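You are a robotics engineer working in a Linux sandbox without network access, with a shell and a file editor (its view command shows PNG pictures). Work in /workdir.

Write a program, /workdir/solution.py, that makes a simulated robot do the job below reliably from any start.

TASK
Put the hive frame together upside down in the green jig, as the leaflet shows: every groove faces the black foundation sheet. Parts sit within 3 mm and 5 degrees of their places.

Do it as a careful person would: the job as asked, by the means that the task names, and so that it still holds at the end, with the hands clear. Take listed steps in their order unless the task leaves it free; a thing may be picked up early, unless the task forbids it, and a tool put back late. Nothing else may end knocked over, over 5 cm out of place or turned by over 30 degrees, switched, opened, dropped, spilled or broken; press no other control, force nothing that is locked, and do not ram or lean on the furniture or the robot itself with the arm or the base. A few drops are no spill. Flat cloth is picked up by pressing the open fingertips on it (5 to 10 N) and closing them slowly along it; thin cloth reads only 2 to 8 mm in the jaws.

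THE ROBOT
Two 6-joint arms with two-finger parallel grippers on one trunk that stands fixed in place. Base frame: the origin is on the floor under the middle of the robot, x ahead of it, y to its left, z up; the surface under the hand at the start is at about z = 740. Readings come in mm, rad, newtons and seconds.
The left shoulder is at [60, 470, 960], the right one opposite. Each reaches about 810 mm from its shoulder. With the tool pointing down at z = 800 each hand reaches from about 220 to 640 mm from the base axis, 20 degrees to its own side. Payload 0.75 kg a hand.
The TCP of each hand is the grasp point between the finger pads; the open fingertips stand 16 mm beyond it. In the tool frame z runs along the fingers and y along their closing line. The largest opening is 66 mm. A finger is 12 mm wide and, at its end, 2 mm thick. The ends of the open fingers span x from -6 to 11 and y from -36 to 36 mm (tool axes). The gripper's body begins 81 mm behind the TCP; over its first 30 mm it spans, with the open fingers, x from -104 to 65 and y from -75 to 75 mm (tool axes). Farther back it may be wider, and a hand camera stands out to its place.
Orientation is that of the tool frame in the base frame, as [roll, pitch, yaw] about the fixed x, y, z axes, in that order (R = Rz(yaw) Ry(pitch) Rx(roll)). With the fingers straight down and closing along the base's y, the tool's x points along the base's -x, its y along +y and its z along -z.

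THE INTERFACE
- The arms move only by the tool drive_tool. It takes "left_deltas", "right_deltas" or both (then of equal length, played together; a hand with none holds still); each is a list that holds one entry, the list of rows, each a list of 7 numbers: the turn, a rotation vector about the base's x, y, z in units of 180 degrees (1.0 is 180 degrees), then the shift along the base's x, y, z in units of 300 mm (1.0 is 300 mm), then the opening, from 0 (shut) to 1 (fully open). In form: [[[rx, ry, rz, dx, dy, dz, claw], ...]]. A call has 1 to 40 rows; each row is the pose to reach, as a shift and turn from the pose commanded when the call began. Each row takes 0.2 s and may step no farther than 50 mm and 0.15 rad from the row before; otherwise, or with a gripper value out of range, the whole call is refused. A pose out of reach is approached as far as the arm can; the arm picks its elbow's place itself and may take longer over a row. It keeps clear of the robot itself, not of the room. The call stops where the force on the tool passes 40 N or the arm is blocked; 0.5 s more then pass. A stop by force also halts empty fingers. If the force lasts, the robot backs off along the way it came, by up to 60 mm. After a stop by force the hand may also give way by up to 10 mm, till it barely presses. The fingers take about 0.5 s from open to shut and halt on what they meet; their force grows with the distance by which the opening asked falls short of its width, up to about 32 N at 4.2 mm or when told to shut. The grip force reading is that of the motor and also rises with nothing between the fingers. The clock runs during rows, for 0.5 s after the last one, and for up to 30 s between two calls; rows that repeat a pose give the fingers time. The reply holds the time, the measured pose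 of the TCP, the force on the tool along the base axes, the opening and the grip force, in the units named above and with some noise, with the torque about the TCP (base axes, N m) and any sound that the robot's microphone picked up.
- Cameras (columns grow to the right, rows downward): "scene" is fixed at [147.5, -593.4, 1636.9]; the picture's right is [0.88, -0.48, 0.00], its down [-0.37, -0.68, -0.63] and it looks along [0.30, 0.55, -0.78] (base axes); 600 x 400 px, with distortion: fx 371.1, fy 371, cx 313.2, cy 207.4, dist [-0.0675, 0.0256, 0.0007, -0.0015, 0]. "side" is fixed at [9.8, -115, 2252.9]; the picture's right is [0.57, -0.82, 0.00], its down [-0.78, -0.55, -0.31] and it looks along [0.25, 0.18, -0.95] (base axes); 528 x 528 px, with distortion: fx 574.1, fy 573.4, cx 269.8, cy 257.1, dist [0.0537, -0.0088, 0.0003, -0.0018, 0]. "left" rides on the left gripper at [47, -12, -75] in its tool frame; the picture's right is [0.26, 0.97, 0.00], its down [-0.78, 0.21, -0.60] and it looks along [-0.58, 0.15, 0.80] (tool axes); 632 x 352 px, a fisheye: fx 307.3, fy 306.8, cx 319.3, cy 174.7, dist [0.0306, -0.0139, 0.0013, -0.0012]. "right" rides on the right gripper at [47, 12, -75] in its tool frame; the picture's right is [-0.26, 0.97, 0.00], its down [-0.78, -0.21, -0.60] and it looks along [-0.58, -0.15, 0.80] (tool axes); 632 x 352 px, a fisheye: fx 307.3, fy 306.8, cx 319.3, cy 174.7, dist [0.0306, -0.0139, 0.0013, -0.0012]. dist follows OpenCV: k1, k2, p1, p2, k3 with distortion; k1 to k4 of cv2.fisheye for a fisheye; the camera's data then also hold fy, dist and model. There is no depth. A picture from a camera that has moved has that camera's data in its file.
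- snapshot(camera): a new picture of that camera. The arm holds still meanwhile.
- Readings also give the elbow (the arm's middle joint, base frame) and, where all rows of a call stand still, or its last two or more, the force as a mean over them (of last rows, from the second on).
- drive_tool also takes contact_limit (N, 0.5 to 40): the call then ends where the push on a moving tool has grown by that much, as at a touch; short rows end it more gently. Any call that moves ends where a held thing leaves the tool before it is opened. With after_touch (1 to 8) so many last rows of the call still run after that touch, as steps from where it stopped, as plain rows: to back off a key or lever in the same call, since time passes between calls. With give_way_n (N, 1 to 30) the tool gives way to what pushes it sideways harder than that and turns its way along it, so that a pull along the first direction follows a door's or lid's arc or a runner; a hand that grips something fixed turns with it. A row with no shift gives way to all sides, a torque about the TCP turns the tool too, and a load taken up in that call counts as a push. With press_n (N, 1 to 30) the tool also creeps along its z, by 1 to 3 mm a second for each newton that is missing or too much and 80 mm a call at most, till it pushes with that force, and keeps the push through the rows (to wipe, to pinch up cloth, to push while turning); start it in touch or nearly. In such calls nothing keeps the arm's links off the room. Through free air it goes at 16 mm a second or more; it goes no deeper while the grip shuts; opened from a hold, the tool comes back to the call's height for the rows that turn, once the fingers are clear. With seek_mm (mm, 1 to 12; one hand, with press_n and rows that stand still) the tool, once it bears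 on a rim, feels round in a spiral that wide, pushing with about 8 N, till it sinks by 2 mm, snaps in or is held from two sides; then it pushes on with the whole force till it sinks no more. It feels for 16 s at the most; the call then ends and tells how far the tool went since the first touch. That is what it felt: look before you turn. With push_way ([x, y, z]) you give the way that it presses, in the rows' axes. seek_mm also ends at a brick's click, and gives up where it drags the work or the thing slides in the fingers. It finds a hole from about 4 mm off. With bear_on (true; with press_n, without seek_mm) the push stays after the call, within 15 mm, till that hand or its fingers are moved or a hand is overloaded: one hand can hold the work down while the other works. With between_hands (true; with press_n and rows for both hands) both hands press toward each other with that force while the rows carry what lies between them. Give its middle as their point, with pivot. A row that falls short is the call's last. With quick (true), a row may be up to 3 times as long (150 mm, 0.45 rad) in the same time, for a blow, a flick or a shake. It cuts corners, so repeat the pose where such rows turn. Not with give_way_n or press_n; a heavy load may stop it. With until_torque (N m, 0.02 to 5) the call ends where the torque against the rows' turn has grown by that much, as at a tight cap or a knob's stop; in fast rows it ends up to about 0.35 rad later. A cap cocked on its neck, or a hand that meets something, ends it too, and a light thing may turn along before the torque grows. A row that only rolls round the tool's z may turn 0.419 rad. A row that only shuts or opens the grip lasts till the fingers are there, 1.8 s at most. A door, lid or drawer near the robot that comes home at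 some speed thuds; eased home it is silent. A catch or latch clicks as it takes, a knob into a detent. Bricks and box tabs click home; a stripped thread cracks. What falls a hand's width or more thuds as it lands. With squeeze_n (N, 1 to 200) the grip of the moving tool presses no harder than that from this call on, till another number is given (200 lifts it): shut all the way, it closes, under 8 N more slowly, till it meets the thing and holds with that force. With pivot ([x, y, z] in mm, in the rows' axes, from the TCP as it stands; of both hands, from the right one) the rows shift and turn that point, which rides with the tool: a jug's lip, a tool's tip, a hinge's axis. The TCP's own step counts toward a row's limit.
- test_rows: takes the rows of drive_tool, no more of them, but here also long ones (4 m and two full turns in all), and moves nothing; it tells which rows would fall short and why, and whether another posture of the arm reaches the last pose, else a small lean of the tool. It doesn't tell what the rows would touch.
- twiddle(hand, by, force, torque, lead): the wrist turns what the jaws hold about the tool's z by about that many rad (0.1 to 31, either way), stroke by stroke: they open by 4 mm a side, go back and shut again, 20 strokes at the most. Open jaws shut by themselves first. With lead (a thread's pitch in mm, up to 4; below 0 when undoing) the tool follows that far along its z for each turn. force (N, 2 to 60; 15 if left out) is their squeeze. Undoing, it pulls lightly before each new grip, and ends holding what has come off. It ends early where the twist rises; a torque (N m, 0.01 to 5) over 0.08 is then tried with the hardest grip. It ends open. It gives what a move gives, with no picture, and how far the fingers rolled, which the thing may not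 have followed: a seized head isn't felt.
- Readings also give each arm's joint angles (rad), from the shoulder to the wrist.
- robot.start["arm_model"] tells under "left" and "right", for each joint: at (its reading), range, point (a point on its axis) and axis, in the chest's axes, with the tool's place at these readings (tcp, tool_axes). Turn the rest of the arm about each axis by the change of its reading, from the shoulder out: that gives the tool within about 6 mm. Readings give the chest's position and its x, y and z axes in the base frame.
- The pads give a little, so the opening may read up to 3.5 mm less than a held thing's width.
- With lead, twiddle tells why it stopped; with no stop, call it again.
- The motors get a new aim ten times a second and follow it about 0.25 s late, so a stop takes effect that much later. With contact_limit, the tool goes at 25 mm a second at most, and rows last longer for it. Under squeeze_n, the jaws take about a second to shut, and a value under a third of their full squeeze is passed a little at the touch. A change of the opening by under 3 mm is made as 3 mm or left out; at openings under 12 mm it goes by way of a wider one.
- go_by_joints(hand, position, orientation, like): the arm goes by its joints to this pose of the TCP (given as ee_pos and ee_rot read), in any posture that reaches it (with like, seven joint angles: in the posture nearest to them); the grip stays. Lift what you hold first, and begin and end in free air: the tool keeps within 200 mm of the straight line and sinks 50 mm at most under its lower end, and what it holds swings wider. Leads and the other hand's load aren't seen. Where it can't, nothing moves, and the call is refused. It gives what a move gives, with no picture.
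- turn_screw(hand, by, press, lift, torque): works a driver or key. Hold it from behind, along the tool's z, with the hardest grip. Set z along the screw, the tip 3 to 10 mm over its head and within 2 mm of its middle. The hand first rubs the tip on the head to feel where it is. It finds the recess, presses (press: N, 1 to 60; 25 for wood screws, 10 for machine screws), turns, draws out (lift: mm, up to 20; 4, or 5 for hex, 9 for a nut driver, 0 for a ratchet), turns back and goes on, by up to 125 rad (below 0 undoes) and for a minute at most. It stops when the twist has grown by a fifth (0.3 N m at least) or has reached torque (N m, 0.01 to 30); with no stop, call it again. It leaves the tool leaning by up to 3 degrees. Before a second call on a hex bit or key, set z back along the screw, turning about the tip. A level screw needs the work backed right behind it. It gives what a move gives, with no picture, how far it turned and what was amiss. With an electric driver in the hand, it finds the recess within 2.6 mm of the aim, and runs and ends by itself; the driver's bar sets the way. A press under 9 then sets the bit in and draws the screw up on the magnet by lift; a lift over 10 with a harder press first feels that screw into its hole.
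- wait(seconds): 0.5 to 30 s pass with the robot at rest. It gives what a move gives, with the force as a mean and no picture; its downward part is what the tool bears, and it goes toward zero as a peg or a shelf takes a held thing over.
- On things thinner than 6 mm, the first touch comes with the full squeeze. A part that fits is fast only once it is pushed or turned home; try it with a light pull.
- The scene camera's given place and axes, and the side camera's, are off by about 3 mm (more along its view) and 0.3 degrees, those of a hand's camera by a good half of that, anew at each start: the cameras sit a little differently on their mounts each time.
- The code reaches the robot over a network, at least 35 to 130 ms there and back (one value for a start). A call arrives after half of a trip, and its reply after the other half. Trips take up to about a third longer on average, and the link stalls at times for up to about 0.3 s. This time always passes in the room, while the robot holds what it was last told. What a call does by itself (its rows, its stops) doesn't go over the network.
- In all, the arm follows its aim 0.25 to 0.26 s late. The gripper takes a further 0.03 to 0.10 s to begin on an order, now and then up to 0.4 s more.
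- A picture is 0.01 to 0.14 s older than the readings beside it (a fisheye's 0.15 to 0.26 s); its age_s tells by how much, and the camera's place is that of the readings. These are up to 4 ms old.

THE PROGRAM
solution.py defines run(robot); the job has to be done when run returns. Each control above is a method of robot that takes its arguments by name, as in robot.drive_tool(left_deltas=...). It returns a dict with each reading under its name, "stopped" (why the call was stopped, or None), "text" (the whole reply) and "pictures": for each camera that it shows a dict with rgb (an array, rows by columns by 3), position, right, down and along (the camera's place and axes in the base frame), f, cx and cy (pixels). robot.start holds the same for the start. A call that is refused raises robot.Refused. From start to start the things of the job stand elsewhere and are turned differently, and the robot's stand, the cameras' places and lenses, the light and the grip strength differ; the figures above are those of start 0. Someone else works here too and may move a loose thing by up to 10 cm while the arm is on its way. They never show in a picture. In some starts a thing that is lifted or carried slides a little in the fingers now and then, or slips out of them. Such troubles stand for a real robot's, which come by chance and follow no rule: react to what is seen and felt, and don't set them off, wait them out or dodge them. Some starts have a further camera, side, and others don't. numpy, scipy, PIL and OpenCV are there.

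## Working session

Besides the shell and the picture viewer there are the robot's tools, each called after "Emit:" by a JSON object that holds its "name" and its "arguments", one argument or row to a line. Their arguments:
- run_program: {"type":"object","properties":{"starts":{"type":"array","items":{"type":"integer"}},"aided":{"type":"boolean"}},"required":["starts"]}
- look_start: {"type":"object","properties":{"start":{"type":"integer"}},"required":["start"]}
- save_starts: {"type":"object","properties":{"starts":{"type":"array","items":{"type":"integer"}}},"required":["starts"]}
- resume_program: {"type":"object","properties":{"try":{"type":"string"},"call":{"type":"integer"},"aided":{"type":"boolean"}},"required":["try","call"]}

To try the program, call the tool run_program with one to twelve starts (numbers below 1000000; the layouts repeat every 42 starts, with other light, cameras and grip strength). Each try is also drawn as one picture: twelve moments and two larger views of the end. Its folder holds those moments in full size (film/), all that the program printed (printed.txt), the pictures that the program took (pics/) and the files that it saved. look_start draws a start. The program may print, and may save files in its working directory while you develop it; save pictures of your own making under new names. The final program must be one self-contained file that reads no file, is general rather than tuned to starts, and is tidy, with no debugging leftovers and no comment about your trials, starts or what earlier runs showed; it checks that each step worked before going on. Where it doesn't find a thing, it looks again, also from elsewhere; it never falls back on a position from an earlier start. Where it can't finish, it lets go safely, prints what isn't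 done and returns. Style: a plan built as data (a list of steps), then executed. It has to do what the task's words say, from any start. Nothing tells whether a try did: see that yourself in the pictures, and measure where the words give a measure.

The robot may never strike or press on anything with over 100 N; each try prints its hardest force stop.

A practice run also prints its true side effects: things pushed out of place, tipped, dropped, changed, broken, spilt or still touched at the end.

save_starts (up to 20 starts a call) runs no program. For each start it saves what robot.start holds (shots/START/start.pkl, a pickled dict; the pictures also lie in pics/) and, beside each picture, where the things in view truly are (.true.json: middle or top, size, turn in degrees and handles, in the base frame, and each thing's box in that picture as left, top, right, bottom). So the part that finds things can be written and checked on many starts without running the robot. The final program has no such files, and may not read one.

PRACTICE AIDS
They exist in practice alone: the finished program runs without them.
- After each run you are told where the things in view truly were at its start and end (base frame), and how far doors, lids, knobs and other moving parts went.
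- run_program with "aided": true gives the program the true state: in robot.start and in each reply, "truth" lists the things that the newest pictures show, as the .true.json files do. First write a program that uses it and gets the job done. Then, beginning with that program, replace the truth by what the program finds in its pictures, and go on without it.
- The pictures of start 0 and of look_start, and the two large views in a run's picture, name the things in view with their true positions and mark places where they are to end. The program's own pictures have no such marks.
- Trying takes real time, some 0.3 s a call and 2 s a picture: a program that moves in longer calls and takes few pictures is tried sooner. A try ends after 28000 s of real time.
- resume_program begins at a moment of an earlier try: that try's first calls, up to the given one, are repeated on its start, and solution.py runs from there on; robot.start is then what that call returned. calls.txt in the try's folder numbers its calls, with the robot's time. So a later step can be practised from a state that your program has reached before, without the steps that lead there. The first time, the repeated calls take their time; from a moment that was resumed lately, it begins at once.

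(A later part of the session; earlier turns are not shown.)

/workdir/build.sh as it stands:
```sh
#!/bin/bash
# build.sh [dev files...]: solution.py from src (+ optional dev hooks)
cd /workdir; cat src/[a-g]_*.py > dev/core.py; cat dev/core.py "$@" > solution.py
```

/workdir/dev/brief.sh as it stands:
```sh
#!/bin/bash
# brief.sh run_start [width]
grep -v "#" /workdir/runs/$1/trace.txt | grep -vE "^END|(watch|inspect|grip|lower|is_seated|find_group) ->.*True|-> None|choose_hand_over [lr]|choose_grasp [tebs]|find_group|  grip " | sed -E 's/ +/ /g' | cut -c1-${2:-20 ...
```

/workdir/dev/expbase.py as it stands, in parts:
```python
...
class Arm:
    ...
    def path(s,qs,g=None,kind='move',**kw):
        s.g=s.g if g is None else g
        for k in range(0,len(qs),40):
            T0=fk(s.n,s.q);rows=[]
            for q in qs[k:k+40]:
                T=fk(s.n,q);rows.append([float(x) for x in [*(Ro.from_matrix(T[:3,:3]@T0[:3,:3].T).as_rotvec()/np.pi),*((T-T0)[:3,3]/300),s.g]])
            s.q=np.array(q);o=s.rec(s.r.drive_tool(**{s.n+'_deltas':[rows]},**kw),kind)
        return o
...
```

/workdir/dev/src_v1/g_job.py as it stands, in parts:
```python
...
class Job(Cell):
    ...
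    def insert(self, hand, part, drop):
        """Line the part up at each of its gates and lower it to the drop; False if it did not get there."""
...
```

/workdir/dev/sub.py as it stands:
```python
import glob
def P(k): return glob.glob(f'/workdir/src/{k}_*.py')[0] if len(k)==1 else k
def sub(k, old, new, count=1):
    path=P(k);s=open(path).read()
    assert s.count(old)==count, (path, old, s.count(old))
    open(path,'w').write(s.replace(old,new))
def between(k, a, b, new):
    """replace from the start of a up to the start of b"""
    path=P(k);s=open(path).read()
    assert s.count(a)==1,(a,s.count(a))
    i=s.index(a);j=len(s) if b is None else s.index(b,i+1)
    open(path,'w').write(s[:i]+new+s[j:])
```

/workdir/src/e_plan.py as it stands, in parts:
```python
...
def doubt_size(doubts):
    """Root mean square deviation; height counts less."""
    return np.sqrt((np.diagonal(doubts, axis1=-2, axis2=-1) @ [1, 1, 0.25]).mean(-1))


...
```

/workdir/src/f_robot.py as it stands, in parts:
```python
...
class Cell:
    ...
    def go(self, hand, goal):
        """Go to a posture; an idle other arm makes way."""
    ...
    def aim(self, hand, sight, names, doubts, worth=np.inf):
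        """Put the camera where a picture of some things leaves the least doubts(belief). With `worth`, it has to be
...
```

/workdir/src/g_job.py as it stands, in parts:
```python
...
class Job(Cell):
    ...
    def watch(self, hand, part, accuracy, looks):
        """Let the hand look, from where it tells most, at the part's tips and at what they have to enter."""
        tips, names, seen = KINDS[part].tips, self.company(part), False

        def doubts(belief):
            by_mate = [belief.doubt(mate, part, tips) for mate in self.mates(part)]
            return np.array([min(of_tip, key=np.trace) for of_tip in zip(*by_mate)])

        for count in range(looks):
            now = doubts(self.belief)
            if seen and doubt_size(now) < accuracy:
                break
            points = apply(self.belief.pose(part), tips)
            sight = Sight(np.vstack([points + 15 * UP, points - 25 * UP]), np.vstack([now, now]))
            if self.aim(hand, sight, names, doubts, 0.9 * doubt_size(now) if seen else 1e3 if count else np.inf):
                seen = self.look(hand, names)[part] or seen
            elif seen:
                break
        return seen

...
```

```bash
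cd /workdir; sed -n 329p src/g_job.py; python - <<'E'
import sys; sys.path.insert(0,'dev')
from sub import *
sub('g','''            if self.aim(hand, sight, names, doubts, 0.9 * doubt_size(now) if seen else 1e3 if count else np.inf):''',
'''            worth = 0.9 * doubt_size(now) if seen else 1e3 if count else np.inf
            if self.aim(hand, sight, names, doubts, worth):''')
E
awk 'length>120{print FILENAME": "FNR": "length": "$0}' src/*.py; ./build.sh dev/hooks.py; (OMP_NUM_THREADS=1 timeout 500 python dev/fake.py 3 > /tmp/f3.txt 2>&1 & OMP_NUM_THREADS=1 timeout 500 python dev/fake.py 8 > /tmp/f8.txt 2>&1; wait); tail -15 /tmp/f3.txt; tail -15 /tmp/f8.txt
```

```text
        """Line the part up under the eyes of both hands and lower it, stirring where it catches. False if it won't go."""
src/g_job.py: 330: 122:         """Line the part up under the eyes of both hands and lower it, stirring where it catches. False if it won't go."""
[ 648.6 c345] park right
The frame is together.
END jig [539.9  28.1 773.8] [-0.  -0.  19.8]
END leaflet [683.8  96.1 871.7] [  68.  -143.9  117.6]
END rest [ 560.5 -265.8  750.1] [-293.9  -20.5   -4. ]
END top bar [538.5  27.9 763.1] [-0.2  1.5  9. ]
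END bottom bar [539.7  28.1 908.3] [  0.    0.2 154.2]
END rack [490.4 287.  760.5] [258.8  49.5   6.5]
END end bar A [539.2 125.7 833.5] [97.6  0.7 79.4]
END end bar B [539.5 -69.8 833.5] [-98.    0.4  79.4]
END sheet [539.5  28.2 837.1] [ 0.1  0.5 83.1]
END left [ 1.75 -1.67  0.33 -0.81 -0.62 -0.5 ] [ 0.   -0.03 -0.   -0.07 -0.07  0.  ]
END right [-1.73 -0.21 -0.7   4.76  0.32 -0.46] [ 0.    0.02 -0.03 -0.03  0.    0.  ]
END peak MB 591 cpu 116
start 3: sim 652s pics 101 calls 243 cpu 116s
[ 676.4 c348] park right
The frame is together.
END jig [540.   31.8 773.8] [ 0.  -0.  19.8]
END leaflet [712.9 129.6 871.7] [  97.8 -172.9  117.7]
END rest [ 424.9 -279.5  750.1] [-311.4  115.    -4. ]
END top bar [538.7  31.7 763. ] [-0.1  1.3  9. ]
END bottom bar [539.6  31.7 908.3] [ -0.2   0.4 154.2]
END rack [482.4 358.4 760.5] [326.5  57.7   6.5]
END end bar A [539.5 129.5 833.4] [97.7  0.5 79.4]
END end bar B [539.6 -65.8 833.5] [-97.7   0.4  79.5]
END sheet [539.9  32.  837.2] [ 0.1  0.  83.2]
END left [-1.48 -0.82 -1.22 -0.51 -3.3  -0.27] [ 0.   -0.03  0.   -0.1  -0.06  0.  ]
END right [-0.83  0.58  0.88  2.    1.11 -0.01] [ 0.    0.01 -0.04  0.01 -0.01  0.  ]
END peak MB 595 cpu 115
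start 8: sim 680s pics 101 calls 246 cpu 114s
```

```bash
cd /workdir; python - <<'E'
import sys; sys.path.insert(0,'dev')
from sub import *
sub('g','''"""Line the part up under the eyes of both hands and lower it, stirring where it catches. False if it won't go."""''',
'''"""Line the part up under both hands' eyes and lower it, stirring where it catches. False if it won't go."""''')
E
./build.sh dev/hooks.py; cp -r src dev/src_v6
```

```text
(no output)
```

Emit:
{"name": "run_program", "arguments": {
  "starts": [58,59,60,61,62,63,64,65,66,67,68,69]
}}

```text
start 58: the program ran to its end; ended at 900 s after 401 calls; force stops 0; side effects: none; picture: runs/024_start58/film.png
truly, at the start (base frame, mm): frame top bar middle [573.0, -282.0, 769.0], turned -122.0 degrees; frame end bar middle [504.0, 330.0, 829.0], turned -127.0 degrees; frame end bar middle [444.0, 249.0, 829.0], turned -127.0 degrees; foundation sheet middle [526.0, 251.0, 820.0], turned -127.0 degrees; frame bottom bar middle [624.0, -314.0, 765.0], turned -122.0 degrees; frame parts rack middle [498.0, 272.0, 761.0], turned -127.0 degrees; bar rest middle [599.0, -298.0, 750.0], turned -122.0 degrees
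truly, at the end (base frame, mm): frame top bar middle [590.0, 30.0, 764.0], turned -90.0 degrees; frame end bar middle [591.0, 128.0, 835.0], turned 0.0 degrees; frame end bar middle [590.0, -68.0, 835.0], turned 180.0 degrees; foundation sheet middle [590.0, 30.0, 837.0], turned 90.0 degrees; frame bottom bar middle [590.0, 29.0, 909.0], turned -90.0 degrees; frame parts rack middle [497.0, 272.0, 761.0], turned -126.0 degrees; bar rest middle [599.0, -298.0, 750.0], turned -122.0 degrees; queen cell cup middle [560.0, -545.0, 769.0], turned -90.0 degrees
[900 c401] The frame is together.

start 59: the program ran to its end; ended at 860 s after 374 calls; force stops 0; side effects: none; picture: runs/024_start59/film.png
truly, at the start (base frame, mm): frame top bar middle [431.0, -296.0, 769.0], turned -87.0 degrees; frame end bar middle [488.0, 425.0, 829.0], turned -120.0 degrees; frame end bar middle [439.0, 338.0, 829.0], turned -120.0 degrees; foundation sheet middle [520.0, 349.0, 820.0], turned -120.0 degrees; frame bottom bar middle [491.0, -293.0, 765.0], turned -87.0 degrees; bar rest middle [461.0, -295.0, 750.0], turned -87.0 degrees; frame parts rack middle [490.0, 366.0, 761.0], turned -120.0 degrees
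truly, at the end (base frame, mm): frame top bar middle [540.0, 30.0, 764.0], turned -90.0 degrees; frame end bar middle [541.0, 128.0, 834.0], turned 0.0 degrees; frame end bar middle [540.0, -68.0, 835.0], turned -179.0 degrees; foundation sheet middle [540.0, 30.0, 837.0], turned 90.0 degrees; frame bottom bar middle [541.0, 30.0, 909.0], turned -90.0 degrees; frame parts rack middle [490.0, 366.0, 761.0], turned -120.0 degrees; bar rest middle [461.0, -295.0, 750.0], turned -87.0 degrees; queen cell cup middle [510.0, -545.0, 769.0], turned -90.0 degrees
[860 c374] The frame is together.

start 60: the program ran to its end; ended at 1268 s after 540 calls; force stops 0; side effects: none; picture: runs/024_start60/film.png
truly, at the start (base frame, mm): frame top bar middle [475.0, -306.0, 769.0], turned -74.0 degrees; frame end bar middle [497.0, 412.0, 829.0], turned -94.0 degrees; frame end bar middle [490.0, 312.0, 829.0], turned -94.0 degrees; foundation sheet middle [558.0, 357.0, 820.0], turned -94.0 degrees; frame bottom bar middle [532.0, -290.0, 765.0], turned -74.0 degrees; bar rest middle [503.0, -298.0, 750.0], turned -74.0 degrees
truly, at the end (base frame, mm): frame top bar middle [590.0, 30.0, 764.0], turned 90.0 degrees; frame end bar middle [590.0, 128.0, 835.0], turned 0.0 degrees; frame end bar middle [589.0, -68.0, 835.0], turned 180.0 degrees; foundation sheet middle [589.0, 30.0, 837.0], turned -90.0 degrees; frame bottom bar middle [590.0, 31.0, 909.0], turned -90.0 degrees; frame parts rack middle [523.0, 360.0, 761.0], turned -94.0 degrees; bar rest middle [503.0, -298.0, 750.0], turned -74.0 degrees; queen cell cup middle [560.0, -545.0, 769.0], turned -90.0 degrees
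[250 c111] Trying to lay in the top bar: no hand can take the top bar to its seat.
[381 c160] Trying to lay in the top bar: the top bar has slid too far in the left hand.
[1268 c540] The frame is together.

start 61: the program ran to its end; ended at 1175 s after 497 calls; force stops 2, the hardest at 40 N; side effects: none; picture: runs/024_start61/film.png
truly, at the start (base frame, mm): frame top bar middle [487.0, -372.0, 769.0], turned -59.0 degrees; frame end bar middle [495.0, 322.0, 829.0], turned -89.0 degrees; frame end bar middle [497.0, 222.0, 829.0], turned -89.0 degrees; foundation sheet middle [561.0, 273.0, 820.0], turned -89.0 degrees; frame bottom bar middle [539.0, -341.0, 765.0], turned -59.0 degrees; bar rest middle [513.0, -356.0, 750.0], turned -59.0 degrees
truly, at the end (base frame, mm): frame top bar middle [591.0, -20.0, 764.0], turned 90.0 degrees; frame end bar middle [591.0, 78.0, 834.0], turned 0.0 degrees; frame end bar middle [590.0, -118.0, 834.0], turned 180.0 degrees; foundation sheet middle [591.0, -19.0, 837.0], turned -90.0 degrees; frame bottom bar middle [591.0, -20.0, 909.0], turned 90.0 degrees; bar rest middle [513.0, -356.0, 750.0], turned -59.0 degrees; frame parts rack middle [526.0, 272.0, 761.0], turned -89.0 degrees
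[99 c45] Trying to lay in the top bar: the top bar left the right hand.
[307 c120] Trying to lay in the top bar: the top bar is not in its seat.
[350 c139] Trying to lay in the top bar: the right arm was stopped.
[358 c144] Trying to lay in the top bar: the right arm was stopped.
[811 c351] Trying to slide in the sheet: the sheet left the left hand.
[1175 c497] The frame is together.

start 62: the program ran to its end; ended at 915 s after 387 calls; force stops 0; side effects: none; picture: runs/024_start62/film.png
truly, at the start (base frame, mm): frame top bar middle [572.0, -408.0, 769.0], turned -69.0 degrees; frame end bar middle [507.0, 314.0, 829.0], turned -88.0 degrees; frame end bar middle [510.0, 214.0, 829.0], turned -88.0 degrees; foundation sheet middle [574.0, 266.0, 820.0], turned -88.0 degrees; frame bottom bar middle [628.0, -387.0, 765.0], turned -69.0 degrees; bar rest middle [600.0, -397.0, 750.0], turned -69.0 degrees
truly, at the end (base frame, mm): frame top bar middle [590.0, -70.0, 764.0], turned 90.0 degrees; frame end bar middle [589.0, 29.0, 835.0], turned 0.0 degrees; frame end bar middle [591.0, -168.0, 835.0], turned -179.0 degrees; foundation sheet middle [590.0, -69.0, 837.0], turned -90.0 degrees; frame bottom bar middle [590.0, -69.0, 909.0], turned 90.0 degrees; frame parts rack middle [539.0, 265.0, 761.0], turned -88.0 degrees; bar rest middle [600.0, -397.0, 750.0], turned -69.0 degrees
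[915 c387] The frame is together.

start 63: the program ran to its end; ended at 813 s after 367 calls; force stops 0; side effects: none; picture: runs/024_start63/film.png
truly, at the start (base frame, mm): frame top bar middle [584.0, -307.0, 769.0], turned -107.0 degrees; frame end bar middle [442.0, 352.0, 829.0], turned -77.0 degrees; frame end bar middle [464.0, 255.0, 829.0], turned -77.0 degrees; foundation sheet middle [517.0, 318.0, 820.0], turned -77.0 degrees; frame bottom bar middle [641.0, -325.0, 765.0], turned -107.0 degrees; frame parts rack middle [483.0, 310.0, 761.0], turned -77.0 degrees
truly, at the end (base frame, mm): frame top bar middle [541.0, 30.0, 764.0], turned -90.0 degrees; frame end bar middle [541.0, 128.0, 834.0], turned 0.0 degrees; frame end bar middle [541.0, -68.0, 834.0], turned 180.0 degrees; foundation sheet middle [541.0, 30.0, 837.0], turned -90.0 degrees; frame bottom bar middle [541.0, 30.0, 909.0], turned -90.0 degrees; frame parts rack middle [487.0, 313.0, 761.0], turned -74.0 degrees; queen cell cup middle [510.0, -545.0, 769.0], turned -90.0 degrees; bar rest middle [612.0, -316.0, 750.0], turned -107.0 degrees
[813 c367] The frame is together.

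start 64: the program ran to its end; ended at 825 s after 369 calls; force stops 0; side effects: none; picture: runs/024_start64/film.png
truly, at the start (base frame, mm): frame top bar middle [409.0, -329.0, 769.0], turned -74.0 degrees; frame end bar middle [494.0, 350.0, 829.0], turned -114.0 degrees; frame end bar middle [454.0, 259.0, 829.0], turned -114.0 degrees; foundation sheet middle [533.0, 278.0, 820.0], turned -114.0 degrees; frame bottom bar middle [467.0, -312.0, 765.0], turned -74.0 degrees; bar rest middle [438.0, -321.0, 750.0], turned -74.0 degrees; frame parts rack middle [501.0, 293.0, 761.0], turned -114.0 degrees
truly, at the end (base frame, mm): frame top bar middle [540.0, -20.0, 764.0], turned 90.0 degrees; frame end bar middle [540.0, 78.0, 835.0], turned 0.0 degrees; frame end bar middle [540.0, -118.0, 835.0], turned 180.0 degrees; foundation sheet middle [540.0, -20.0, 837.0], turned 90.0 degrees; frame bottom bar middle [540.0, -20.0, 909.0], turned 90.0 degrees; bar rest middle [438.0, -321.0, 750.0], turned -74.0 degrees; frame parts rack middle [502.0, 292.0, 761.0], turned -114.0 degrees
[825 c369] The frame is together.

start 65: the program ran to its end; ended at 871 s after 391 calls; force stops 0; side effects: none; picture: runs/024_start65/film.png
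truly, at the start (base frame, mm): frame top bar middle [570.0, -305.0, 769.0], turned -82.0 degrees; frame end bar middle [445.0, 368.0, 829.0], turned -101.0 degrees; frame end bar middle [426.0, 270.0, 829.0], turned -101.0 degrees; foundation sheet middle [499.0, 307.0, 820.0], turned -101.0 degrees; frame bottom bar middle [629.0, -297.0, 765.0], turned -82.0 degrees
truly, at the end (base frame, mm): frame top bar middle [539.0, 30.0, 764.0], turned -90.0 degrees; frame end bar middle [540.0, 128.0, 835.0], turned 0.0 degrees; frame end bar middle [539.0, -68.0, 835.0], turned 180.0 degrees; foundation sheet middle [539.0, 31.0, 837.0], turned -90.0 degrees; frame bottom bar middle [540.0, 32.0, 909.0], turned -90.0 degrees; frame parts rack middle [467.0, 313.0, 761.0], turned -101.0 degrees; queen cell cup middle [510.0, -545.0, 769.0], turned -90.0 degrees; bar rest middle [599.0, -301.0, 750.0], turned -82.0 degrees
[871 c391] The frame is together.

start 66: the program ran to its end; ended at 886 s after 387 calls; force stops 0; side effects: none; picture: runs/024_start66/film.png
truly, at the start (base frame, mm): frame top bar middle [471.0, -155.0, 769.0], turned -126.0 degrees; frame end bar middle [414.0, 497.0, 829.0], turned -73.0 degrees; frame end bar middle [442.0, 401.0, 829.0], turned -73.0 degrees; foundation sheet middle [490.0, 467.0, 820.0], turned -73.0 degrees; frame bottom bar middle [520.0, -190.0, 765.0], turned -126.0 degrees; bar rest middle [496.0, -172.0, 750.0], turned -126.0 degrees; frame parts rack middle [457.0, 457.0, 761.0], turned -73.0 degrees
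truly, at the end (base frame, mm): frame top bar middle [540.0, 130.0, 764.0], turned -90.0 degrees; frame end bar middle [540.0, 228.0, 834.0], turned 0.0 degrees; frame end bar middle [540.0, 32.0, 834.0], turned -180.0 degrees; foundation sheet middle [540.0, 129.0, 837.0], turned -90.0 degrees; frame bottom bar middle [540.0, 129.0, 909.0], turned -90.0 degrees; queen cell cup middle [510.0, -445.0, 769.0], turned -90.0 degrees; frame parts rack middle [457.0, 457.0, 761.0], turned -73.0 degrees; queen cell cup middle [510.0, -495.0, 769.0], turned -90.0 degrees; queen cell cup middle [570.0, -470.0, 769.0], turned -90.0 degrees; queen cell cup middle [510.0, -545.0, 769.0], turned -90.0 degrees; cup rack middle [540.0, -495.0, 750.0], turned -90.0 degrees; bar rest middle [496.0, -172.0, 750.0], turned -126.0 degrees; queen cell cup middle [570.0, -520.0, 769.0], turned -90.0 degrees
[886 c387] The frame is together.

start 67: the program ran to its end; ended at 824 s after 373 calls; force stops 0; side effects: none; picture: runs/024_start67/film.png
truly, at the start (base frame, mm): frame top bar middle [411.0, -268.0, 769.0], turned -74.0 degrees; frame end bar middle [484.0, 358.0, 829.0], turned -69.0 degrees; frame end bar middle [521.0, 265.0, 829.0], turned -69.0 degrees; foundation sheet middle [563.0, 335.0, 820.0], turned -69.0 degrees; frame bottom bar middle [469.0, -251.0, 765.0], turned -74.0 degrees; bar rest middle [440.0, -259.0, 750.0], turned -74.0 degrees; frame parts rack middle [531.0, 322.0, 761.0], turned -69.0 degrees
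truly, at the end (base frame, mm): frame top bar middle [541.0, 30.0, 764.0], turned -90.0 degrees; frame end bar middle [541.0, 128.0, 834.0], turned 0.0 degrees; frame end bar middle [541.0, -68.0, 835.0], turned 180.0 degrees; foundation sheet middle [541.0, 29.0, 837.0], turned -90.0 degrees; frame bottom bar middle [541.0, 30.0, 909.0], turned -90.0 degrees; bar rest middle [440.0, -259.0, 750.0], turned -74.0 degrees; frame parts rack middle [532.0, 323.0, 761.0], turned -69.0 degrees; queen cell cup middle [510.0, -545.0, 769.0], turned -90.0 degrees
[824 c373] The frame is together.

start 68: the program ran to its end; ended at 1074 s after 448 calls; force stops 0; side effects: none; picture: runs/024_start68/film.png
truly, at the start (base frame, mm): frame top bar middle [447.0, -241.0, 769.0], turned -82.0 degrees; frame end bar middle [436.0, 414.0, 829.0], turned -114.0 degrees; frame end bar middle [395.0, 322.0, 829.0], turned -114.0 degrees; foundation sheet middle [475.0, 341.0, 820.0], turned -114.0 degrees; frame bottom bar middle [506.0, -232.0, 765.0], turned -82.0 degrees; frame parts rack middle [443.0, 356.0, 761.0], turned -114.0 degrees; bar rest middle [476.0, -237.0, 750.0], turned -82.0 degrees
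truly, at the end (base frame, mm): frame top bar middle [539.0, 30.0, 764.0], turned -90.0 degrees; frame end bar middle [540.0, 128.0, 834.0], turned 0.0 degrees; frame end bar middle [539.0, -68.0, 834.0], turned 180.0 degrees; foundation sheet middle [539.0, 29.0, 837.0], turned 90.0 degrees; frame bottom bar middle [539.0, 31.0, 909.0], turned -90.0 degrees; frame parts rack middle [443.0, 356.0, 761.0], turned -114.0 degrees; bar rest middle [476.0, -237.0, 750.0], turned -82.0 degrees; queen cell cup middle [510.0, -545.0, 769.0], turned -90.0 degrees
[633 c274] Trying to slide in the sheet: the sheet has slid too far in the left hand.
[843 c365] Trying to set the bottom bar on top: the bottom bar left the right hand.
[1074 c448] The frame is together.

start 69: the program ran to its end; ended at 812 s after 363 calls; force stops 0; side effects: none; picture: runs/024_start69/film.png
truly, at the start (base frame, mm): frame top bar middle [415.0, -287.0, 769.0], turned -84.0 degrees; frame end bar middle [433.0, 363.0, 829.0], turned -53.0 degrees; frame end bar middle [493.0, 283.0, 829.0], turned -53.0 degrees; foundation sheet middle [515.0, 362.0, 820.0], turned -53.0 degrees; frame bottom bar middle [475.0, -281.0, 765.0], turned -84.0 degrees; bar rest middle [445.0, -284.0, 750.0], turned -84.0 degrees; frame parts rack middle [487.0, 341.0, 761.0], turned -53.0 degrees
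truly, at the end (base frame, mm): frame top bar middle [540.0, 30.0, 764.0], turned -90.0 degrees; frame end bar middle [541.0, 128.0, 834.0], turned 0.0 degrees; frame end bar middle [540.0, -68.0, 835.0], turned -180.0 degrees; foundation sheet middle [540.0, 30.0, 837.0], turned -90.0 degrees; frame bottom bar middle [540.0, 31.0, 909.0], turned -90.0 degrees; bar rest middle [445.0, -284.0, 750.0], turned -84.0 degrees; frame parts rack middle [486.0, 341.0, 761.0], turned -53.0 degrees; queen cell cup middle [510.0, -545.0, 769.0], turned -90.0 degrees
[812 c363] The frame is together.
```

```bash
cd /workdir; dev/brief.sh 024_start60 220 | head -120
```

```text
[ 32.1 c21] locate top bar
[ 32.1 c21] inspect right top bar
[ 38.8 c23] choose_grasp -> (right, G(p=[-35. -0. 18.] z=[ 0.6 0. -0.8] x=[-0.8 0. -0.6] w=27.0 c=0.35)) (2.5s cpu)
[ 38.8 c23] close_in right top bar G(p=[-35. -0. 18.] z=[ 0.6 0. -0.8] x=[-0.8 0. -0.6] w=27.0 c=0.35) 0.0
[ 66.8 c35] creep right True q3 1.40 turn [-0. -0.2 0. ] (-7.5 27.0 36) (-7.5 23.8 29) (-5.4 20.5 26) (-5.2 17.3 21) (-3.4 13.9 16) (-2.1 9.5 12) (-1.8 5.9 7) (-1.2 1.6 2) (0.7 -0.1 0)
[ 70.6 c38] lift_clear right top bar
[ 70.6 c38] inspect left top bar
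[ 85.5 c42] choose_hand_over -> (G(p=[21. -0. 17.] z=[-0.8 0. -0.6] x=[-0.6 0. 0.8] w=27.0 c=3.58), T[ 401.6 -129.8 965.6]) (1.5s cpu)
[ 85.5 c42] hand_over right top bar G(p=[21. -0. 17.] z=[-0.8 0. -0.6] x=[-0.6 0. 0.8] w=27.0 c=3.58) T[ 401.6 -129.8 965.6]
[ 94.6 c43] inspect left top bar
[ 97.7 c45] close_in left top bar G(p=[21. -0. 17.] z=[-0.8 0. -0.6] x=[-0.6 0. 0.8] w=27.0 c=3.58)
[ 121.2 c57] creep left True q3 1.38 turn [-0.5 -0. -0.2] (-2.0 43.6 -9) (-1.9 38.0 -7) (-1.8 31.5 -7) (-0.9 25.4 -5) (-0.7 19.3 -3) (-0.0 13.5 -3) (-1.3 7.0 -2) (0.3 1.3 1) (0.4 0.9 0)
[ 122.8 c58] let_go right 27.0
[ 126.6 c60] choose_hand_over -> (G(p=[-30. 2. 9.] z=[ 0.2 -1. 0. ] x=[-1. -0.2 0. ] w=18.7 c=0.23), T[412.6 -73.1 912.8]) (2.1s cpu)
[ 126.6 c60] hand_over left top bar G(p=[-30. 2. 9.] z=[ 0.2 -1. 0. ] x=[-1. -0.2 0. ] w=18.7 c=0.23) T[412.6 -73.1 912.8]
[ 135.1 c61] inspect right top bar
[ 140.7 c64] close_in right top bar G(p=[-30. 2. 9.] z=[ 0.2 -1. 0. ] x=[-1. -0.2 0. ] w=18.7 c=0.23)
[ 165.7 c77] creep right True q3 1.35 turn [ 0.2 -0.2 0.1] (1.5 -15.4 45) (-0.3 -14.0 41) (0.1 -12.9 35) (-0.1 -10.4 29) (0.3 -7.7 24) (0.3 -6.6 18) (-0.0 -4.3 12) (0.1 -2.3 7) (0.1 -0.3 2) (-0.7 -0.3 -1)
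[ 167.3 c78] let_go left 27.0
[ 171.3 c80] choose_hand_over -> (G(p=[35. -0. 18.] z=[-0.6 0. -0.8] x=[ 0.8 0. -0.6] w=27.0 c=3.35), T[338.1 113.6 933.6]) (1.5s cpu)
[ 171.3 c80] hand_over right top bar G(p=[35. -0. 18.] z=[-0.6 0. -0.8] x=[ 0.8 0. -0.6] w=27.0 c=3.35) T[338.1 113.6 933.6]
[ 171.3 c80] park left
[ 183.7 c82] inspect left top bar
[ 191.3 c85] close_in left top bar G(p=[35. -0. 18.] z=[-0.6 0. -0.8] x=[ 0.8 0. -0.6] w=27.0 c=3.35)
[ 217.6 c97] creep left True q3 1.65 turn [ 0.1 0. -0.2] (18.2 23.9 33) (15.5 20.9 28) (12.9 17.5 24) (10.7 14.4 19) (8.4 11.5 14) (6.0 7.8 10) (3.3 4.4 7) (1.9 0.9 1) (-0.5 -0.3 0)
[ 219.2 c98] let_go right 18.6
[ 223.2 c100] set_down left
[ 245.5 c109] creep left True q3 2.09 turn [0.3 0.2 0.1] (-1.2 1.2 42) (0.3 -0.6 36) (-0.5 0.0 30) (-0.3 -0.6 23) (-0.3 2.1 17) (0.9 -0.1 10) (-0.8 0.3 5) (0.9 -0.0 0)
[ 245.5 c109] let_go left 27.0
Trying to lay in the top bar: no hand can take the top bar to its seat.
[ 249.7 c111] locate top bar
[ 249.7 c111] rediscover top bar
[ 249.7 c111] back_off left
[ 253.5 c112] back_off right
[ 257.3 c113] park right
[ 270.3 c122] confirm top bar T[291.4 362.2 741.1] list
[ 306.5 c126] inspect left top bar
[ 318.7 c132] confirm -> True (5.5s cpu)
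[ 318.7 c132] choose_grasp -> (left, G(p=[20. -0. 18.] z=[-0.6 0. -0.8] x=[-0.8 0. 0.6] w=27.0 c=0.20)) (3.6s cpu)
[ 318.7 c132] close_in left top bar G(p=[20. -0. 18.] z=[-0.6 0. -0.8] x=[-0.8 0. 0.6] w=27.0 c=0.20) 0.0
[ 342.2 c143] creep left True q3 2.02 turn [0.4 0.1 0.2] (0.0 -28.2 34) (-0.1 -23.1 28) (0.8 -19.0 23) (0.1 -15.3 18) (0.1 -11.6 13) (0.2 -7.5 9) (-0.0 -4.1 4) (-0.1 0.0 1)
[ 346.0 c146] lift_clear left top bar
[ 346.0 c146] inspect right top bar
[ 352.8 c149] put left top bar Way(c=2.98 s=0 roll=-0.09 drop=12)
[ 363.9 c152] watch right top bar 0.5 4
Trying to lay in the top bar: the top bar has slid too far in the left hand.
[ 381.4 c160] lift_clear left top bar
[ 381.4 c160] inspect right top bar
[ 381.4 c161] choose_hand_over -> (G(p=[-31. -0. 10.] z=[0.3 0. 0.9] x=[-0.9 0. 0.3] w=27.0 c=0.20), T[388.7 -37.9 909.1]) (2.7s cpu)
[ 381.4 c161] hand_over left top bar G(p=[-31. -0. 10.] z=[0.3 0. 0.9] x=[-0.9 0. 0.3] w=27.0 c=0.20) T[388.7 -37.9 909.1]
[ 381.4 c161] park right
[ 397.4 c163] inspect right top bar
[ 401.1 c165] close_in right top bar G(p=[-31. -0. 10.] z=[0.3 0. 0.9] x=[-0.9 0. 0.3] w=27.0 c=0.20)
[ 425.4 c177] creep right True q3 1.51 turn [-0.1 0. 0.4] (21.9 -36.3 9) (18.8 -31.6 9) (16.7 -26.7 9) (13.7 -21.7 7) (10.9 -17.4 6) (7.8 -12.9 3) (5.0 -8.0 3) (1.8 -3.5 -1) (-0.9 0.3 -1)
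[ 427.2 c178] let_go left 27.0
[ 431.0 c180] choose_hand_over -> (G(p=[35. -0. 18.] z=[-0.6 0. -0.8] x=[ 0.8 0. -0.6] w=27.0 c=3.28), T[383. -7.4 935.6]) (1.8s cpu)
[ 431.0 c180] hand_over right top bar G(p=[35. -0. 18.] z=[-0.6 0. -0.8] x=[ 0.8 0. -0.6] w=27.0 c=3.28) T[383. -7.4 935.6]
[ 431.0 c180] park left
[ 446.1 c182] inspect left top bar
[ 453.1 c185] close_in left top bar G(p=[35. -0. 18.] z=[-0.6 0. -0.8] x=[ 0.8 0. -0.6] w=27.0 c=3.28)
[ 478.3 c197] creep left True q3 1.93 turn [-0.1 0. -0.1] (-2.6 43.8 -6) (-1.4 37.9 -6) (-1.7 31.5 -5) (-0.0 25.7 -4) (-1.1 19.7 -3) (-1.5 13.5 -1) (0.4 8.3 -2) (-0.8 1.8 -0) (-0.3 0.2 -1)
[ 479.9 c198] let_go right 26.4
[ 483.9 c200] put left top bar Way(c=2.94 s=0 roll=-0.09 drop=34)
[ 491.1 c202] watch right top bar 0.5 4
[ 510.8 c211] lower left top bar Way(c=3.40 s=0 roll=0.00 drop=34)
[ 524.3 c216] creep left True q3 0.75 turn [ 0. -0.3 0.1] (0.9 0.2 16) (-1.1 0.2 9) (-0.4 -0.4 5) (0.2 -0.5 2) (1.1 0.1 -1)
[ 536.3 c224] creep left True q3 0.74 turn [-0.2 -0.3 -0.1] (-0.9 1.0 20) (0.5 -0.3 19) (0.0 0.0 12) (0.0 -1.6 9) (0.2 0.9 3) (0.5 -0.9 -1)
[ 536.3 c225] watch right top bar 1.0 2
[ 539.9 c227] height top bar
[ 539.9 c227] height -> 32.4 (0.0s cpu)
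[ 539.9 c227] height top bar
[ 539.9 c227] height -> 32.4 (0.0s cpu)
[ 539.9 c227] let_go left 27.0
[ 544.0 c230] watch right top bar 0.5 3
[ 555.4 c236] seated? top bar True [0.2 0.4 0.3] 0.9 deg
[ 555.4 c236] locate end bar A
[ 555.4 c236] inspect left end bar A
[ 563.9 c239] choose_grasp -> (left, G(p=[-2. -0. 75.] z=[ 0.9 0. -0.5] x=[-0.5 0. -0.9] w=9.6 c=0.00)) (1.9s cpu)
[ 563.9 c239] close_in left end bar A G(p=[-2. -0. 75.] z=[ 0.9 0. -0.5] x=[-0.5 0. -0.9] w=9.6 c=0.00) 0.0
[ 593.5 c251] creep left True q3 1.59 turn [-0. 0.1 -0.3] (4.2 38.2 22) (1.5 32.0 18) (2.1 26.9 17) (2.2 22.4 13) (1.4 17.9 10) (1.4 13.1 9) (0.8 8.3 5) (-0.6 2.9 1) (-0.0 -1.0 1)
[ 597.5 c254] lift_clear left end bar A
[ 597.5 c254] inspect right end bar A
[ 606.6 c256] put left end bar A Way(c=0.00 s=0 roll=0.00 drop=0)
[ 606.6 c256] park right
[ 626.0 c260] watch right end bar A 0.5 4
[ 644.6 c268] lower left end bar A Way(c=0.00 s=0 roll=0.00 drop=0)
[ 655.0 c273] creep left True q3 1.50 turn [ 0.1 -0. 0.2] (1.5 0.2 14) (-2.0 0.3 8) (0.7 1.3 3) (1.3 -2.6 1) (0.6 1.5 -2)
[ 680.0 c287] creep left True q3 1.50 turn [-0.1 -0.3 0.2] (-1.4 -0.4 56) (0.2 0.5 52) (0.2 0.3 46) (0.3 0.2 41) (0.9 0.2 36) (0.9 0.2 29) (-1.5 0.2 22) (1.3 0.7 16) (0.8 0.4 11) (0.3 0.6 5) (1.0 0.5 1) (0.9 0.4 1)
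[ 680.0 c288] watch right end bar A 1.0 2
[ 684.7 c291] height end bar A
[ 684.7 c291] height -> 0.5 (0.0s cpu)
[ 684.7 c291] height end bar A
[ 684.7 c291] height -> 0.5 (0.0s cpu)
[ 684.7 c291] let_go left 9.6
[ 689.0 c294] watch right end bar A 0.5 3
[ 711.0 c300] seated? end bar A True [-0.4 -0.1 0.6] 0.3 deg
[ 711.0 c300] locate end bar B
[ 711.0 c300] inspect left end bar B
[ 718.4 c303] choose_grasp -> (left, G(p=[ -1. -0. 140.] z=[ 0.5 0. -0.9] x=[-0.9 0. -0.5] w=9.6 c=0.14)) (2.0s cpu)
[ 718.4 c303] close_in left end bar B G(p=[ -1. -0. 140.] z=[ 0.5 0. -0.9] x=[-0.9 0. -0.5] w=9.6 c=0.14) 0.0
[ 745.2 c315] creep left True q3 1.69 turn [-0. -0.1 -0. ] (1.0 20.6 39) (1.0 19.3 33) (0.8 16.3 28) (-0.2 12.9 22) (0.2 9.6 17) (0.6 6.8 12) (0.4 3.3 7) (0.3 0.8 2) (0.1 -0.3 1)
[ 749.3 c318] lift_clear left end bar B
[ 749.3 c318] inspect right end bar B
[ 753.1 c320] choose_hand_over -> (G(p=[ 2. -0. 75.] z=[-0.9 0. -0.3] x=[ 0.3 0. -0.9] w=9.6 c=0.00), T[481.6 104.7 879.2]) (0.3s cpu)
[ 753.1 c320] hand_over left end bar B G(p=[ 2. -0. 75.] z=[-0.9 0. -0.3] x=[ 0.3 0. -0.9] w=9.6 c=0.00) T[481.6 104.7 879.2]
[ 753.1 c320] park right
[ 762.2 c322] inspect right end bar B
[ 767.5 c324] close_in right end bar B G(p=[ 2. -0. 75.] z=[-0.9 0. -0.3] x=[ 0.3 0. -0.9] w=9.6 c=0.00)
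[ 794.8 c336] creep right True q3 1.24 turn [ 0.5 -0.5 -0.4] (-35.1 -25.8 8) (-30.8 -22.1 6) (-26.4 -18.5 5) (-22.6 -15.2 4) (-17.1 -12.0 4) (-12.8 -8.5 3) (-7.5 -5.2 3) (-2.5 -1.3 1) (-0.8 -0.2 2)
[ 796.4 c337] let_go left 9.6
[ 800.4 c339] put right end bar B Way(c=0.00 s=0 roll=0.00 drop=0)
[ 803.7 c341] watch left end bar B 0.5 4
[ 824.7 c351] lower right end bar B Way(c=0.00 s=0 roll=0.00 drop=0)
[ 839.8 c358] creep right True q3 1.18 turn [ 0.2 -0. -0.2] (0.7 -0.4 28) (0.1 -0.4 24) (0.1 0.5 21) (0.1 0.6 16) (-0.0 1.0 10) (0.1 0.1 6) (-0.3 -0.8 -1)
[ 869.3 c374] creep right True q3 1.15 turn [ 0.2 -0.1 -0.1] (0.0 0.5 58) (0.4 -0.1 54) (1.4 0.8 51) (-2.2 -1.3 43) (0.2 0.0 37) (0.1 -0.3 32) (1.0 -0.1 26) (0.3 -0.3 20) (0.6 0.1 16) (-0.4 -0.5 10) (2.3 0.4 8) (-0.1 0.1
[ 869.3 c375] watch left end bar B 1.0 2
[ 876.1 c377] height end bar B
[ 876.1 c377] height -> 1.0 (0.0s cpu)
[ 876.1 c377] height end bar B
[ 876.1 c377] height -> 1.0 (0.0s cpu)
```

```bash
cd /workdir; dev/brief.sh 024_start61 220 | head -130
```

```text
[ 33.9 c21] locate top bar
[ 33.9 c21] inspect right top bar
[ 40.3 c23] choose_grasp -> (right, G(p=[-35. -0. 18.] z=[ 0.6 0. -0.8] x=[0.8 0. 0.6] w=27.0 c=0.35)) (3.5s cpu)
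[ 40.3 c23] close_in right top bar G(p=[-35. -0. 18.] z=[ 0.6 0. -0.8] x=[0.8 0. 0.6] w=27.0 c=0.35) 0.0
[ 73.2 c37] creep right True q3 1.84 turn [-0.2 0.1 -0.1] (-15.2 24.6 33) (-12.5 21.1 30) (-11.1 17.4 25) (-8.1 14.8 20) (-6.4 11.8 16) (-6.6 8.6 11) (-2.5 5.7 7) (-0.8 1.0 2) (2.4 1.7 1) (-2.0 -2.0 -1)
[ 76.7 c40] lift_clear right top bar
[ 76.7 c40] inspect left top bar
[ 87.6 c43] put right top bar Way(c=2.79 s=0 roll=-0.09 drop=26)
[ 87.6 c43] park left
[ 99.0 c45] ** drive_tool ['right_deltas'] ['stopped in row 5 (right hand): the held thing left the tool; the commanded pose is now the measured one'] stopped in row 5 (right hand): the held thing left the tool; the comm
Trying to lay in the top bar: the top bar left the right hand.
[ 99.0 c45] locate top bar
[ 99.0 c45] rediscover top bar
[ 99.0 c45] back_off right
[ 103.5 c47] park left
[ 130.3 c58] confirm top bar T[ 480.9 -372.1 760.2] list
[ 168.0 c62] inspect right top bar
[ 177.7 c66] confirm -> True (4.4s cpu)
[ 177.7 c66] choose_grasp -> (right, G(p=[35. -0. 18.] z=[-0.6 0. -0.8] x=[-0.8 0. 0.6] w=27.0 c=0.35)) (3.3s cpu)
[ 177.7 c66] close_in right top bar G(p=[35. -0. 18.] z=[-0.6 0. -0.8] x=[-0.8 0. 0.6] w=27.0 c=0.35) 0.0
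[ 205.6 c77] creep right True q3 1.86 turn [-0.4 0.1 -0. ] (-15.8 23.2 32) (-13.2 19.5 29) (-10.6 16.3 24) (-9.5 13.3 19) (-6.7 11.0 14) (-4.9 5.7 10) (-1.8 3.8 5) (-1.6 -0.6 -1)
[ 209.3 c80] lift_clear right top bar
[ 209.3 c80] inspect left top bar
[ 220.2 c84] put right top bar Way(c=2.98 s=1 roll=-0.09 drop=26)
[ 220.2 c84] park left
[ 239.2 c88] watch left top bar 0.5 4
[ 264.1 c96] lower right top bar Way(c=2.94 s=0 roll=-0.09 drop=26)
[ 271.9 c100] creep right True q3 0.75 turn [-0.3 0.2 -0. ] (-0.2 -0.5 21) (-1.5 -0.5 15) (2.3 0.5 13) (-1.6 -1.3 1)
[ 284.0 c108] creep right True q3 0.77 turn [-0.2 -0.5 -0.1] (3.0 1.3 33) (-0.8 -0.5 24) (1.9 1.1 23) (-0.0 -2.2 13) (1.0 1.7 11) (0.8 -3.5 0)
[ 284.0 c109] watch left top bar 1.0 2
[ 288.9 c111] height top bar
[ 288.9 c111] height -> 27.0 (0.0s cpu)
[ 288.9 c111] height top bar
[ 288.9 c111] height -> 27.0 (0.0s cpu)
[ 288.9 c111] let_go right 27.0
[ 293.0 c114] watch left top bar 0.5 3
[ 307.1 c120] seated? top bar False [-0.3 -2.2 7.5] 3.3 deg
Trying to lay in the top bar: the top bar is not in its seat.
[ 307.1 c120] locate top bar
[ 307.1 c120] inspect right top bar
[ 311.2 c123] seated? top bar False [-0.4 -2.2 7.6] 3.3 deg
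[ 311.2 c123] choose_grasp -> (right, G(p=[-23. -0. 22.] z=[ 0.6 0. -0.8] x=[0.8 0. 0.6] w=27.0 c=0.85)) (3.0s cpu)
[ 311.2 c123] close_in right top bar G(p=[-23. -0. 22.] z=[ 0.6 0. -0.8] x=[0.8 0. 0.6] w=27.0 c=0.85) -0.2
[ 311.2 c123] park left
[ 346.7 c137] creep right True q3 0.82 turn [ 0. -0.3 -0.1] (-7.4 -27.8 35) (-3.0 -24.0 34) (-6.7 -21.4 29) (-2.2 -17.6 27) (-5.4 -15.3 18) (-3.5 -9.1 17) (-1.6 -8.2 14) (-1.9 -5.8 9) (0.4 -2.0 4) (0.4 -0.7 -1)
[ 350.1 c139] ** drive_tool ['right_deltas'] ['stops so far: 1, the hardest at 40 N', 'stopped in row 7 (right hand): the force on the tool passed its limit at 40 N (the readings are from after the stop); the commanded p
Trying to lay in the top bar: the right arm was stopped.
[ 350.1 c139] lift_clear right top bar
[ 350.1 c139] inspect left top bar
[ 351.2 c140] ** go_by_joints ['hand', 'position', 'orientation', 'like'] ['stops so far: 1, the hardest at 40 N'] None
[ 355.6 c141] ** drive_tool ['left_deltas'] ['stops so far: 1, the hardest at 40 N'] None
[ 356.6 c143] ** go_by_joints ['hand', 'position', 'orientation', 'like'] ['stops so far: 1, the hardest at 40 N'] None
[ 358.4 c144] ** drive_tool ['right_deltas'] ['stops so far: 2, the hardest at 40 N', 'stopped in row 6 (right hand): the force on the tool passed its limit at 40 N (the readings are from after the stop); the commanded p
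Trying to lay in the top bar: the right arm was stopped.
[ 358.4 c144] lift_clear right top bar
[ 358.4 c144] inspect left top bar
[ 359.6 c145] ** go_by_joints ['hand', 'position', 'orientation', 'like'] ['stops so far: 2, the hardest at 40 N'] None
[ 368.2 c146] ** drive_tool ['left_deltas'] ['stops so far: 2, the hardest at 40 N'] None
[ 369.6 c147] ** drive_tool ['left_deltas'] ['stops so far: 2, the hardest at 40 N'] None
[ 370.6 c149] ** go_by_joints ['hand', 'position', 'orientation', 'like'] ['stops so far: 2, the hardest at 40 N'] None
[ 373.3 c150] ** drive_tool ['right_deltas'] ['stops so far: 2, the hardest at 40 N'] None
[ 373.3 c150] put right top bar Way(c=2.17 s=0 roll=-0.09 drop=12)
[ 373.3 c150] park left
[ 381.1 c151] ** drive_tool ['left_deltas'] ['stops so far: 2, the hardest at 40 N'] None
[ 382.7 c152] ** drive_tool ['right_deltas'] ['stops so far: 2, the hardest at 40 N'] None
[ 382.7 c153] watch left top bar 0.5 4
[ 387.5 c154] ** drive_tool ['left_deltas'] ['stops so far: 2, the hardest at 40 N'] None
[ 397.1 c156] ** drive_tool ['left_deltas'] ['stops so far: 2, the hardest at 40 N'] None
[ 398.1 c157] ** drive_tool ['left_deltas'] ['stops so far: 2, the hardest at 40 N'] None
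[ 406.1 c159] ** drive_tool ['left_deltas'] ['stops so far: 2, the hardest at 40 N'] None
[ 409.9 c161] ** drive_tool ['left_deltas'] ['stops so far: 2, the hardest at 40 N'] None
[ 409.9 c162] lower right top bar Way(c=2.50 s=0 roll=-0.09 drop=26)
[ 415.2 c163] ** drive_tool ['right_deltas'] ['stops so far: 2, the hardest at 40 N'] None
[ 417.0 c164] ** drive_tool ['right_deltas'] ['stops so far: 2, the hardest at 40 N'] None
[ 418.9 c165] ** drive_tool ['right_deltas'] ['stops so far: 2, the hardest at 40 N'] None
[ 418.9 c165] creep right True q3 0.85 turn [-0.2 -0. 0.1] (-2.2 -1.5 11) (2.5 1.2 9) (-1.2 -0.1 0)
[ 421.0 c168] ** drive_tool ['right_deltas'] ['stops so far: 2, the hardest at 40 N'] None
[ 423.0 c169] ** drive_tool ['right_deltas'] ['stops so far: 2, the hardest at 40 N'] None
[ 425.0 c170] ** drive_tool ['right_deltas'] ['stops so far: 2, the hardest at 40 N'] None
[ 426.9 c171] ** drive_tool ['right_deltas'] ['stops so far: 2, the hardest at 40 N'] None
[ 428.9 c172] ** drive_tool ['right_deltas'] ['stops so far: 2, the hardest at 40 N'] None
[ 430.9 c173] ** drive_tool ['right_deltas'] ['stops so far: 2, the hardest at 40 N'] None
[ 432.8 c174] ** drive_tool ['right_deltas'] ['stops so far: 2, the hardest at 40 N'] None
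[ 434.6 c175] ** drive_tool ['right_deltas'] ['stops so far: 2, the hardest at 40 N'] None
[ 434.6 c175] creep right True q3 0.85 turn [ 0.6 -0.3 -0.1] (1.5 0.6 35) (-0.5 -0.0 28) (-0.4 -1.8 20) (1.3 0.6 15) (0.7 0.8 11) (1.0 -1.4 5) (0.9 1.0 2) (1.1 -1.3 -1)
[ 434.6 c176] watch left top bar 1.0 2
[ 439.1 c177] ** drive_tool ['left_deltas'] ['stops so far: 2, the hardest at 40 N'] None
[ 439.1 c178] height top bar
[ 439.1 c178] height -> 25.9 (0.0s cpu)
[ 439.1 c178] height top bar
[ 439.1 c178] height -> 25.9 (0.0s cpu)
[ 439.1 c178] let_go right 27.0
[ 440.8 c179] ** drive_tool ['right_deltas'] ['stops so far: 2, the hardest at 40 N'] None
[ 443.2 c180] ** drive_tool ['right_deltas'] ['stops so far: 2, the hardest at 40 N'] None
[ 443.2 c181] watch left top bar 0.5 3
[ 445.9 c182] ** drive_tool ['left_deltas'] ['stops so far: 2, the hardest at 40 N'] None
[ 452.6 c184] ** drive_tool ['left_deltas'] ['stops so far: 2, the hardest at 40 N'] None
[ 455.6 c186] ** drive_tool ['left_deltas'] ['stops so far: 2, the hardest at 40 N'] None
[ 455.6 c187] seated? top bar True [ 0.9 -0.1 0.7] 0.4 deg
[ 455.6 c187] locate end bar A
[ 455.6 c187] inspect left end bar A
[ 461.2 c188] ** drive_tool ['left_deltas'] ['stops so far: 2, the hardest at 40 N'] None
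[ 461.2 c189] choose_grasp -> (left, G(p=[-2. -0. 75.] z=[ 0.9 0. -0.3] x=[0.3 0. 0.9] w=9.6 c=0.00)) (1.7s cpu)
[ 461.2 c189] close_in left end bar A G(p=[-2. -0. 75.] z=[ 0.9 0. -0.3] x=[0.3 0. 0.9] w=9.6 c=0.00) 0.0
[ 471.9 c190] ** drive_tool ['left_deltas'] ['stops so far: 2, the hardest at 40 N'] None
[ 473.8 c192] ** drive_tool ['left_deltas'] ['stops so far: 2, the hardest at 40 N'] None
[ 475.5 c193] ** drive_tool ['left_deltas'] ['stops so far: 2, the hardest at 40 N'] None
[ 477.3 c194] ** drive_tool ['left_deltas'] ['stops so far: 2, the hardest at 40 N'] None
[ 479.2 c195] ** drive_tool ['left_deltas'] ['stops so far: 2, the hardest at 40 N'] None
[ 481.0 c196] ** drive_tool ['left_deltas'] ['stops so far: 2, the hardest at 40 N'] None
[ 483.0 c197] ** drive_tool ['left_deltas'] ['stops so far: 2, the hardest at 40 N'] None
[ 484.7 c198] ** drive_tool ['left_deltas'] ['stops so far: 2, the hardest at 40 N'] None
[ 486.7 c199] ** drive_tool ['left_deltas'] ['stops so far: 2, the hardest at 40 N'] None
[ 488.6 c200] ** drive_tool ['left_deltas'] ['stops so far: 2, the hardest at 40 N'] None
[ 490.2 c201] ** drive_tool ['left_deltas'] ['stops so far: 2, the hardest at 40 N'] None
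[ 491.8 c202] ** drive_tool ['left_deltas'] ['stops so far: 2, the hardest at 40 N'] None
[ 491.8 c202] creep left True q3 1.73 turn [-0.2 -0.2 -0.3] (-0.6 41.5 15) (-1.2 35.6 14) (-1.0 29.5 10) (1.0 23.3 10) (-0.8 18.5 6) (-1.1 12.7 5) (1.7 8.0 2) (0.7 2.0 2) (0.3 0.7 1) (-0.9 -0.7 -0)
[ 493.3 c203] ** drive_tool ['left_deltas'] ['stops so far: 2, the hardest at 40 N'] None
[ 495.7 c204] ** drive_tool ['left_deltas'] ['stops so far: 2, the hardest at 40 N'] None
[ 495.7 c205] lift_clear left end bar A
[ 495.7 c205] inspect right end bar A
[ 497.5 c206] ** drive_tool ['right_deltas'] ['stops so far: 2, the hardest at 40 N'] None
[ 501.9 c207] ** drive_tool ['right_deltas'] ['stops so far: 2, the hardest at 40 N'] None
[ 501.9 c208] put left end bar A Way(c=0.00 s=0 roll=0.00 drop=0)
[ 501.9 c208] park right
[ 507.7 c209] ** drive_tool ['right_deltas'] ['stops so far: 2, the hardest at 40 N'] None
[ 517.7 c210] ** drive_tool ['left_deltas'] ['stops so far: 2, the hardest at 40 N'] None
[ 522.9 c211] ** drive_tool ['left_deltas'] ['stops so far: 2, the hardest at 40 N'] None
[ 522.9 c212] watch right end bar A 0.5 4
[ 530.2 c213] ** drive_tool ['right_deltas'] ['stops so far: 2, the hardest at 40 N'] None
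```

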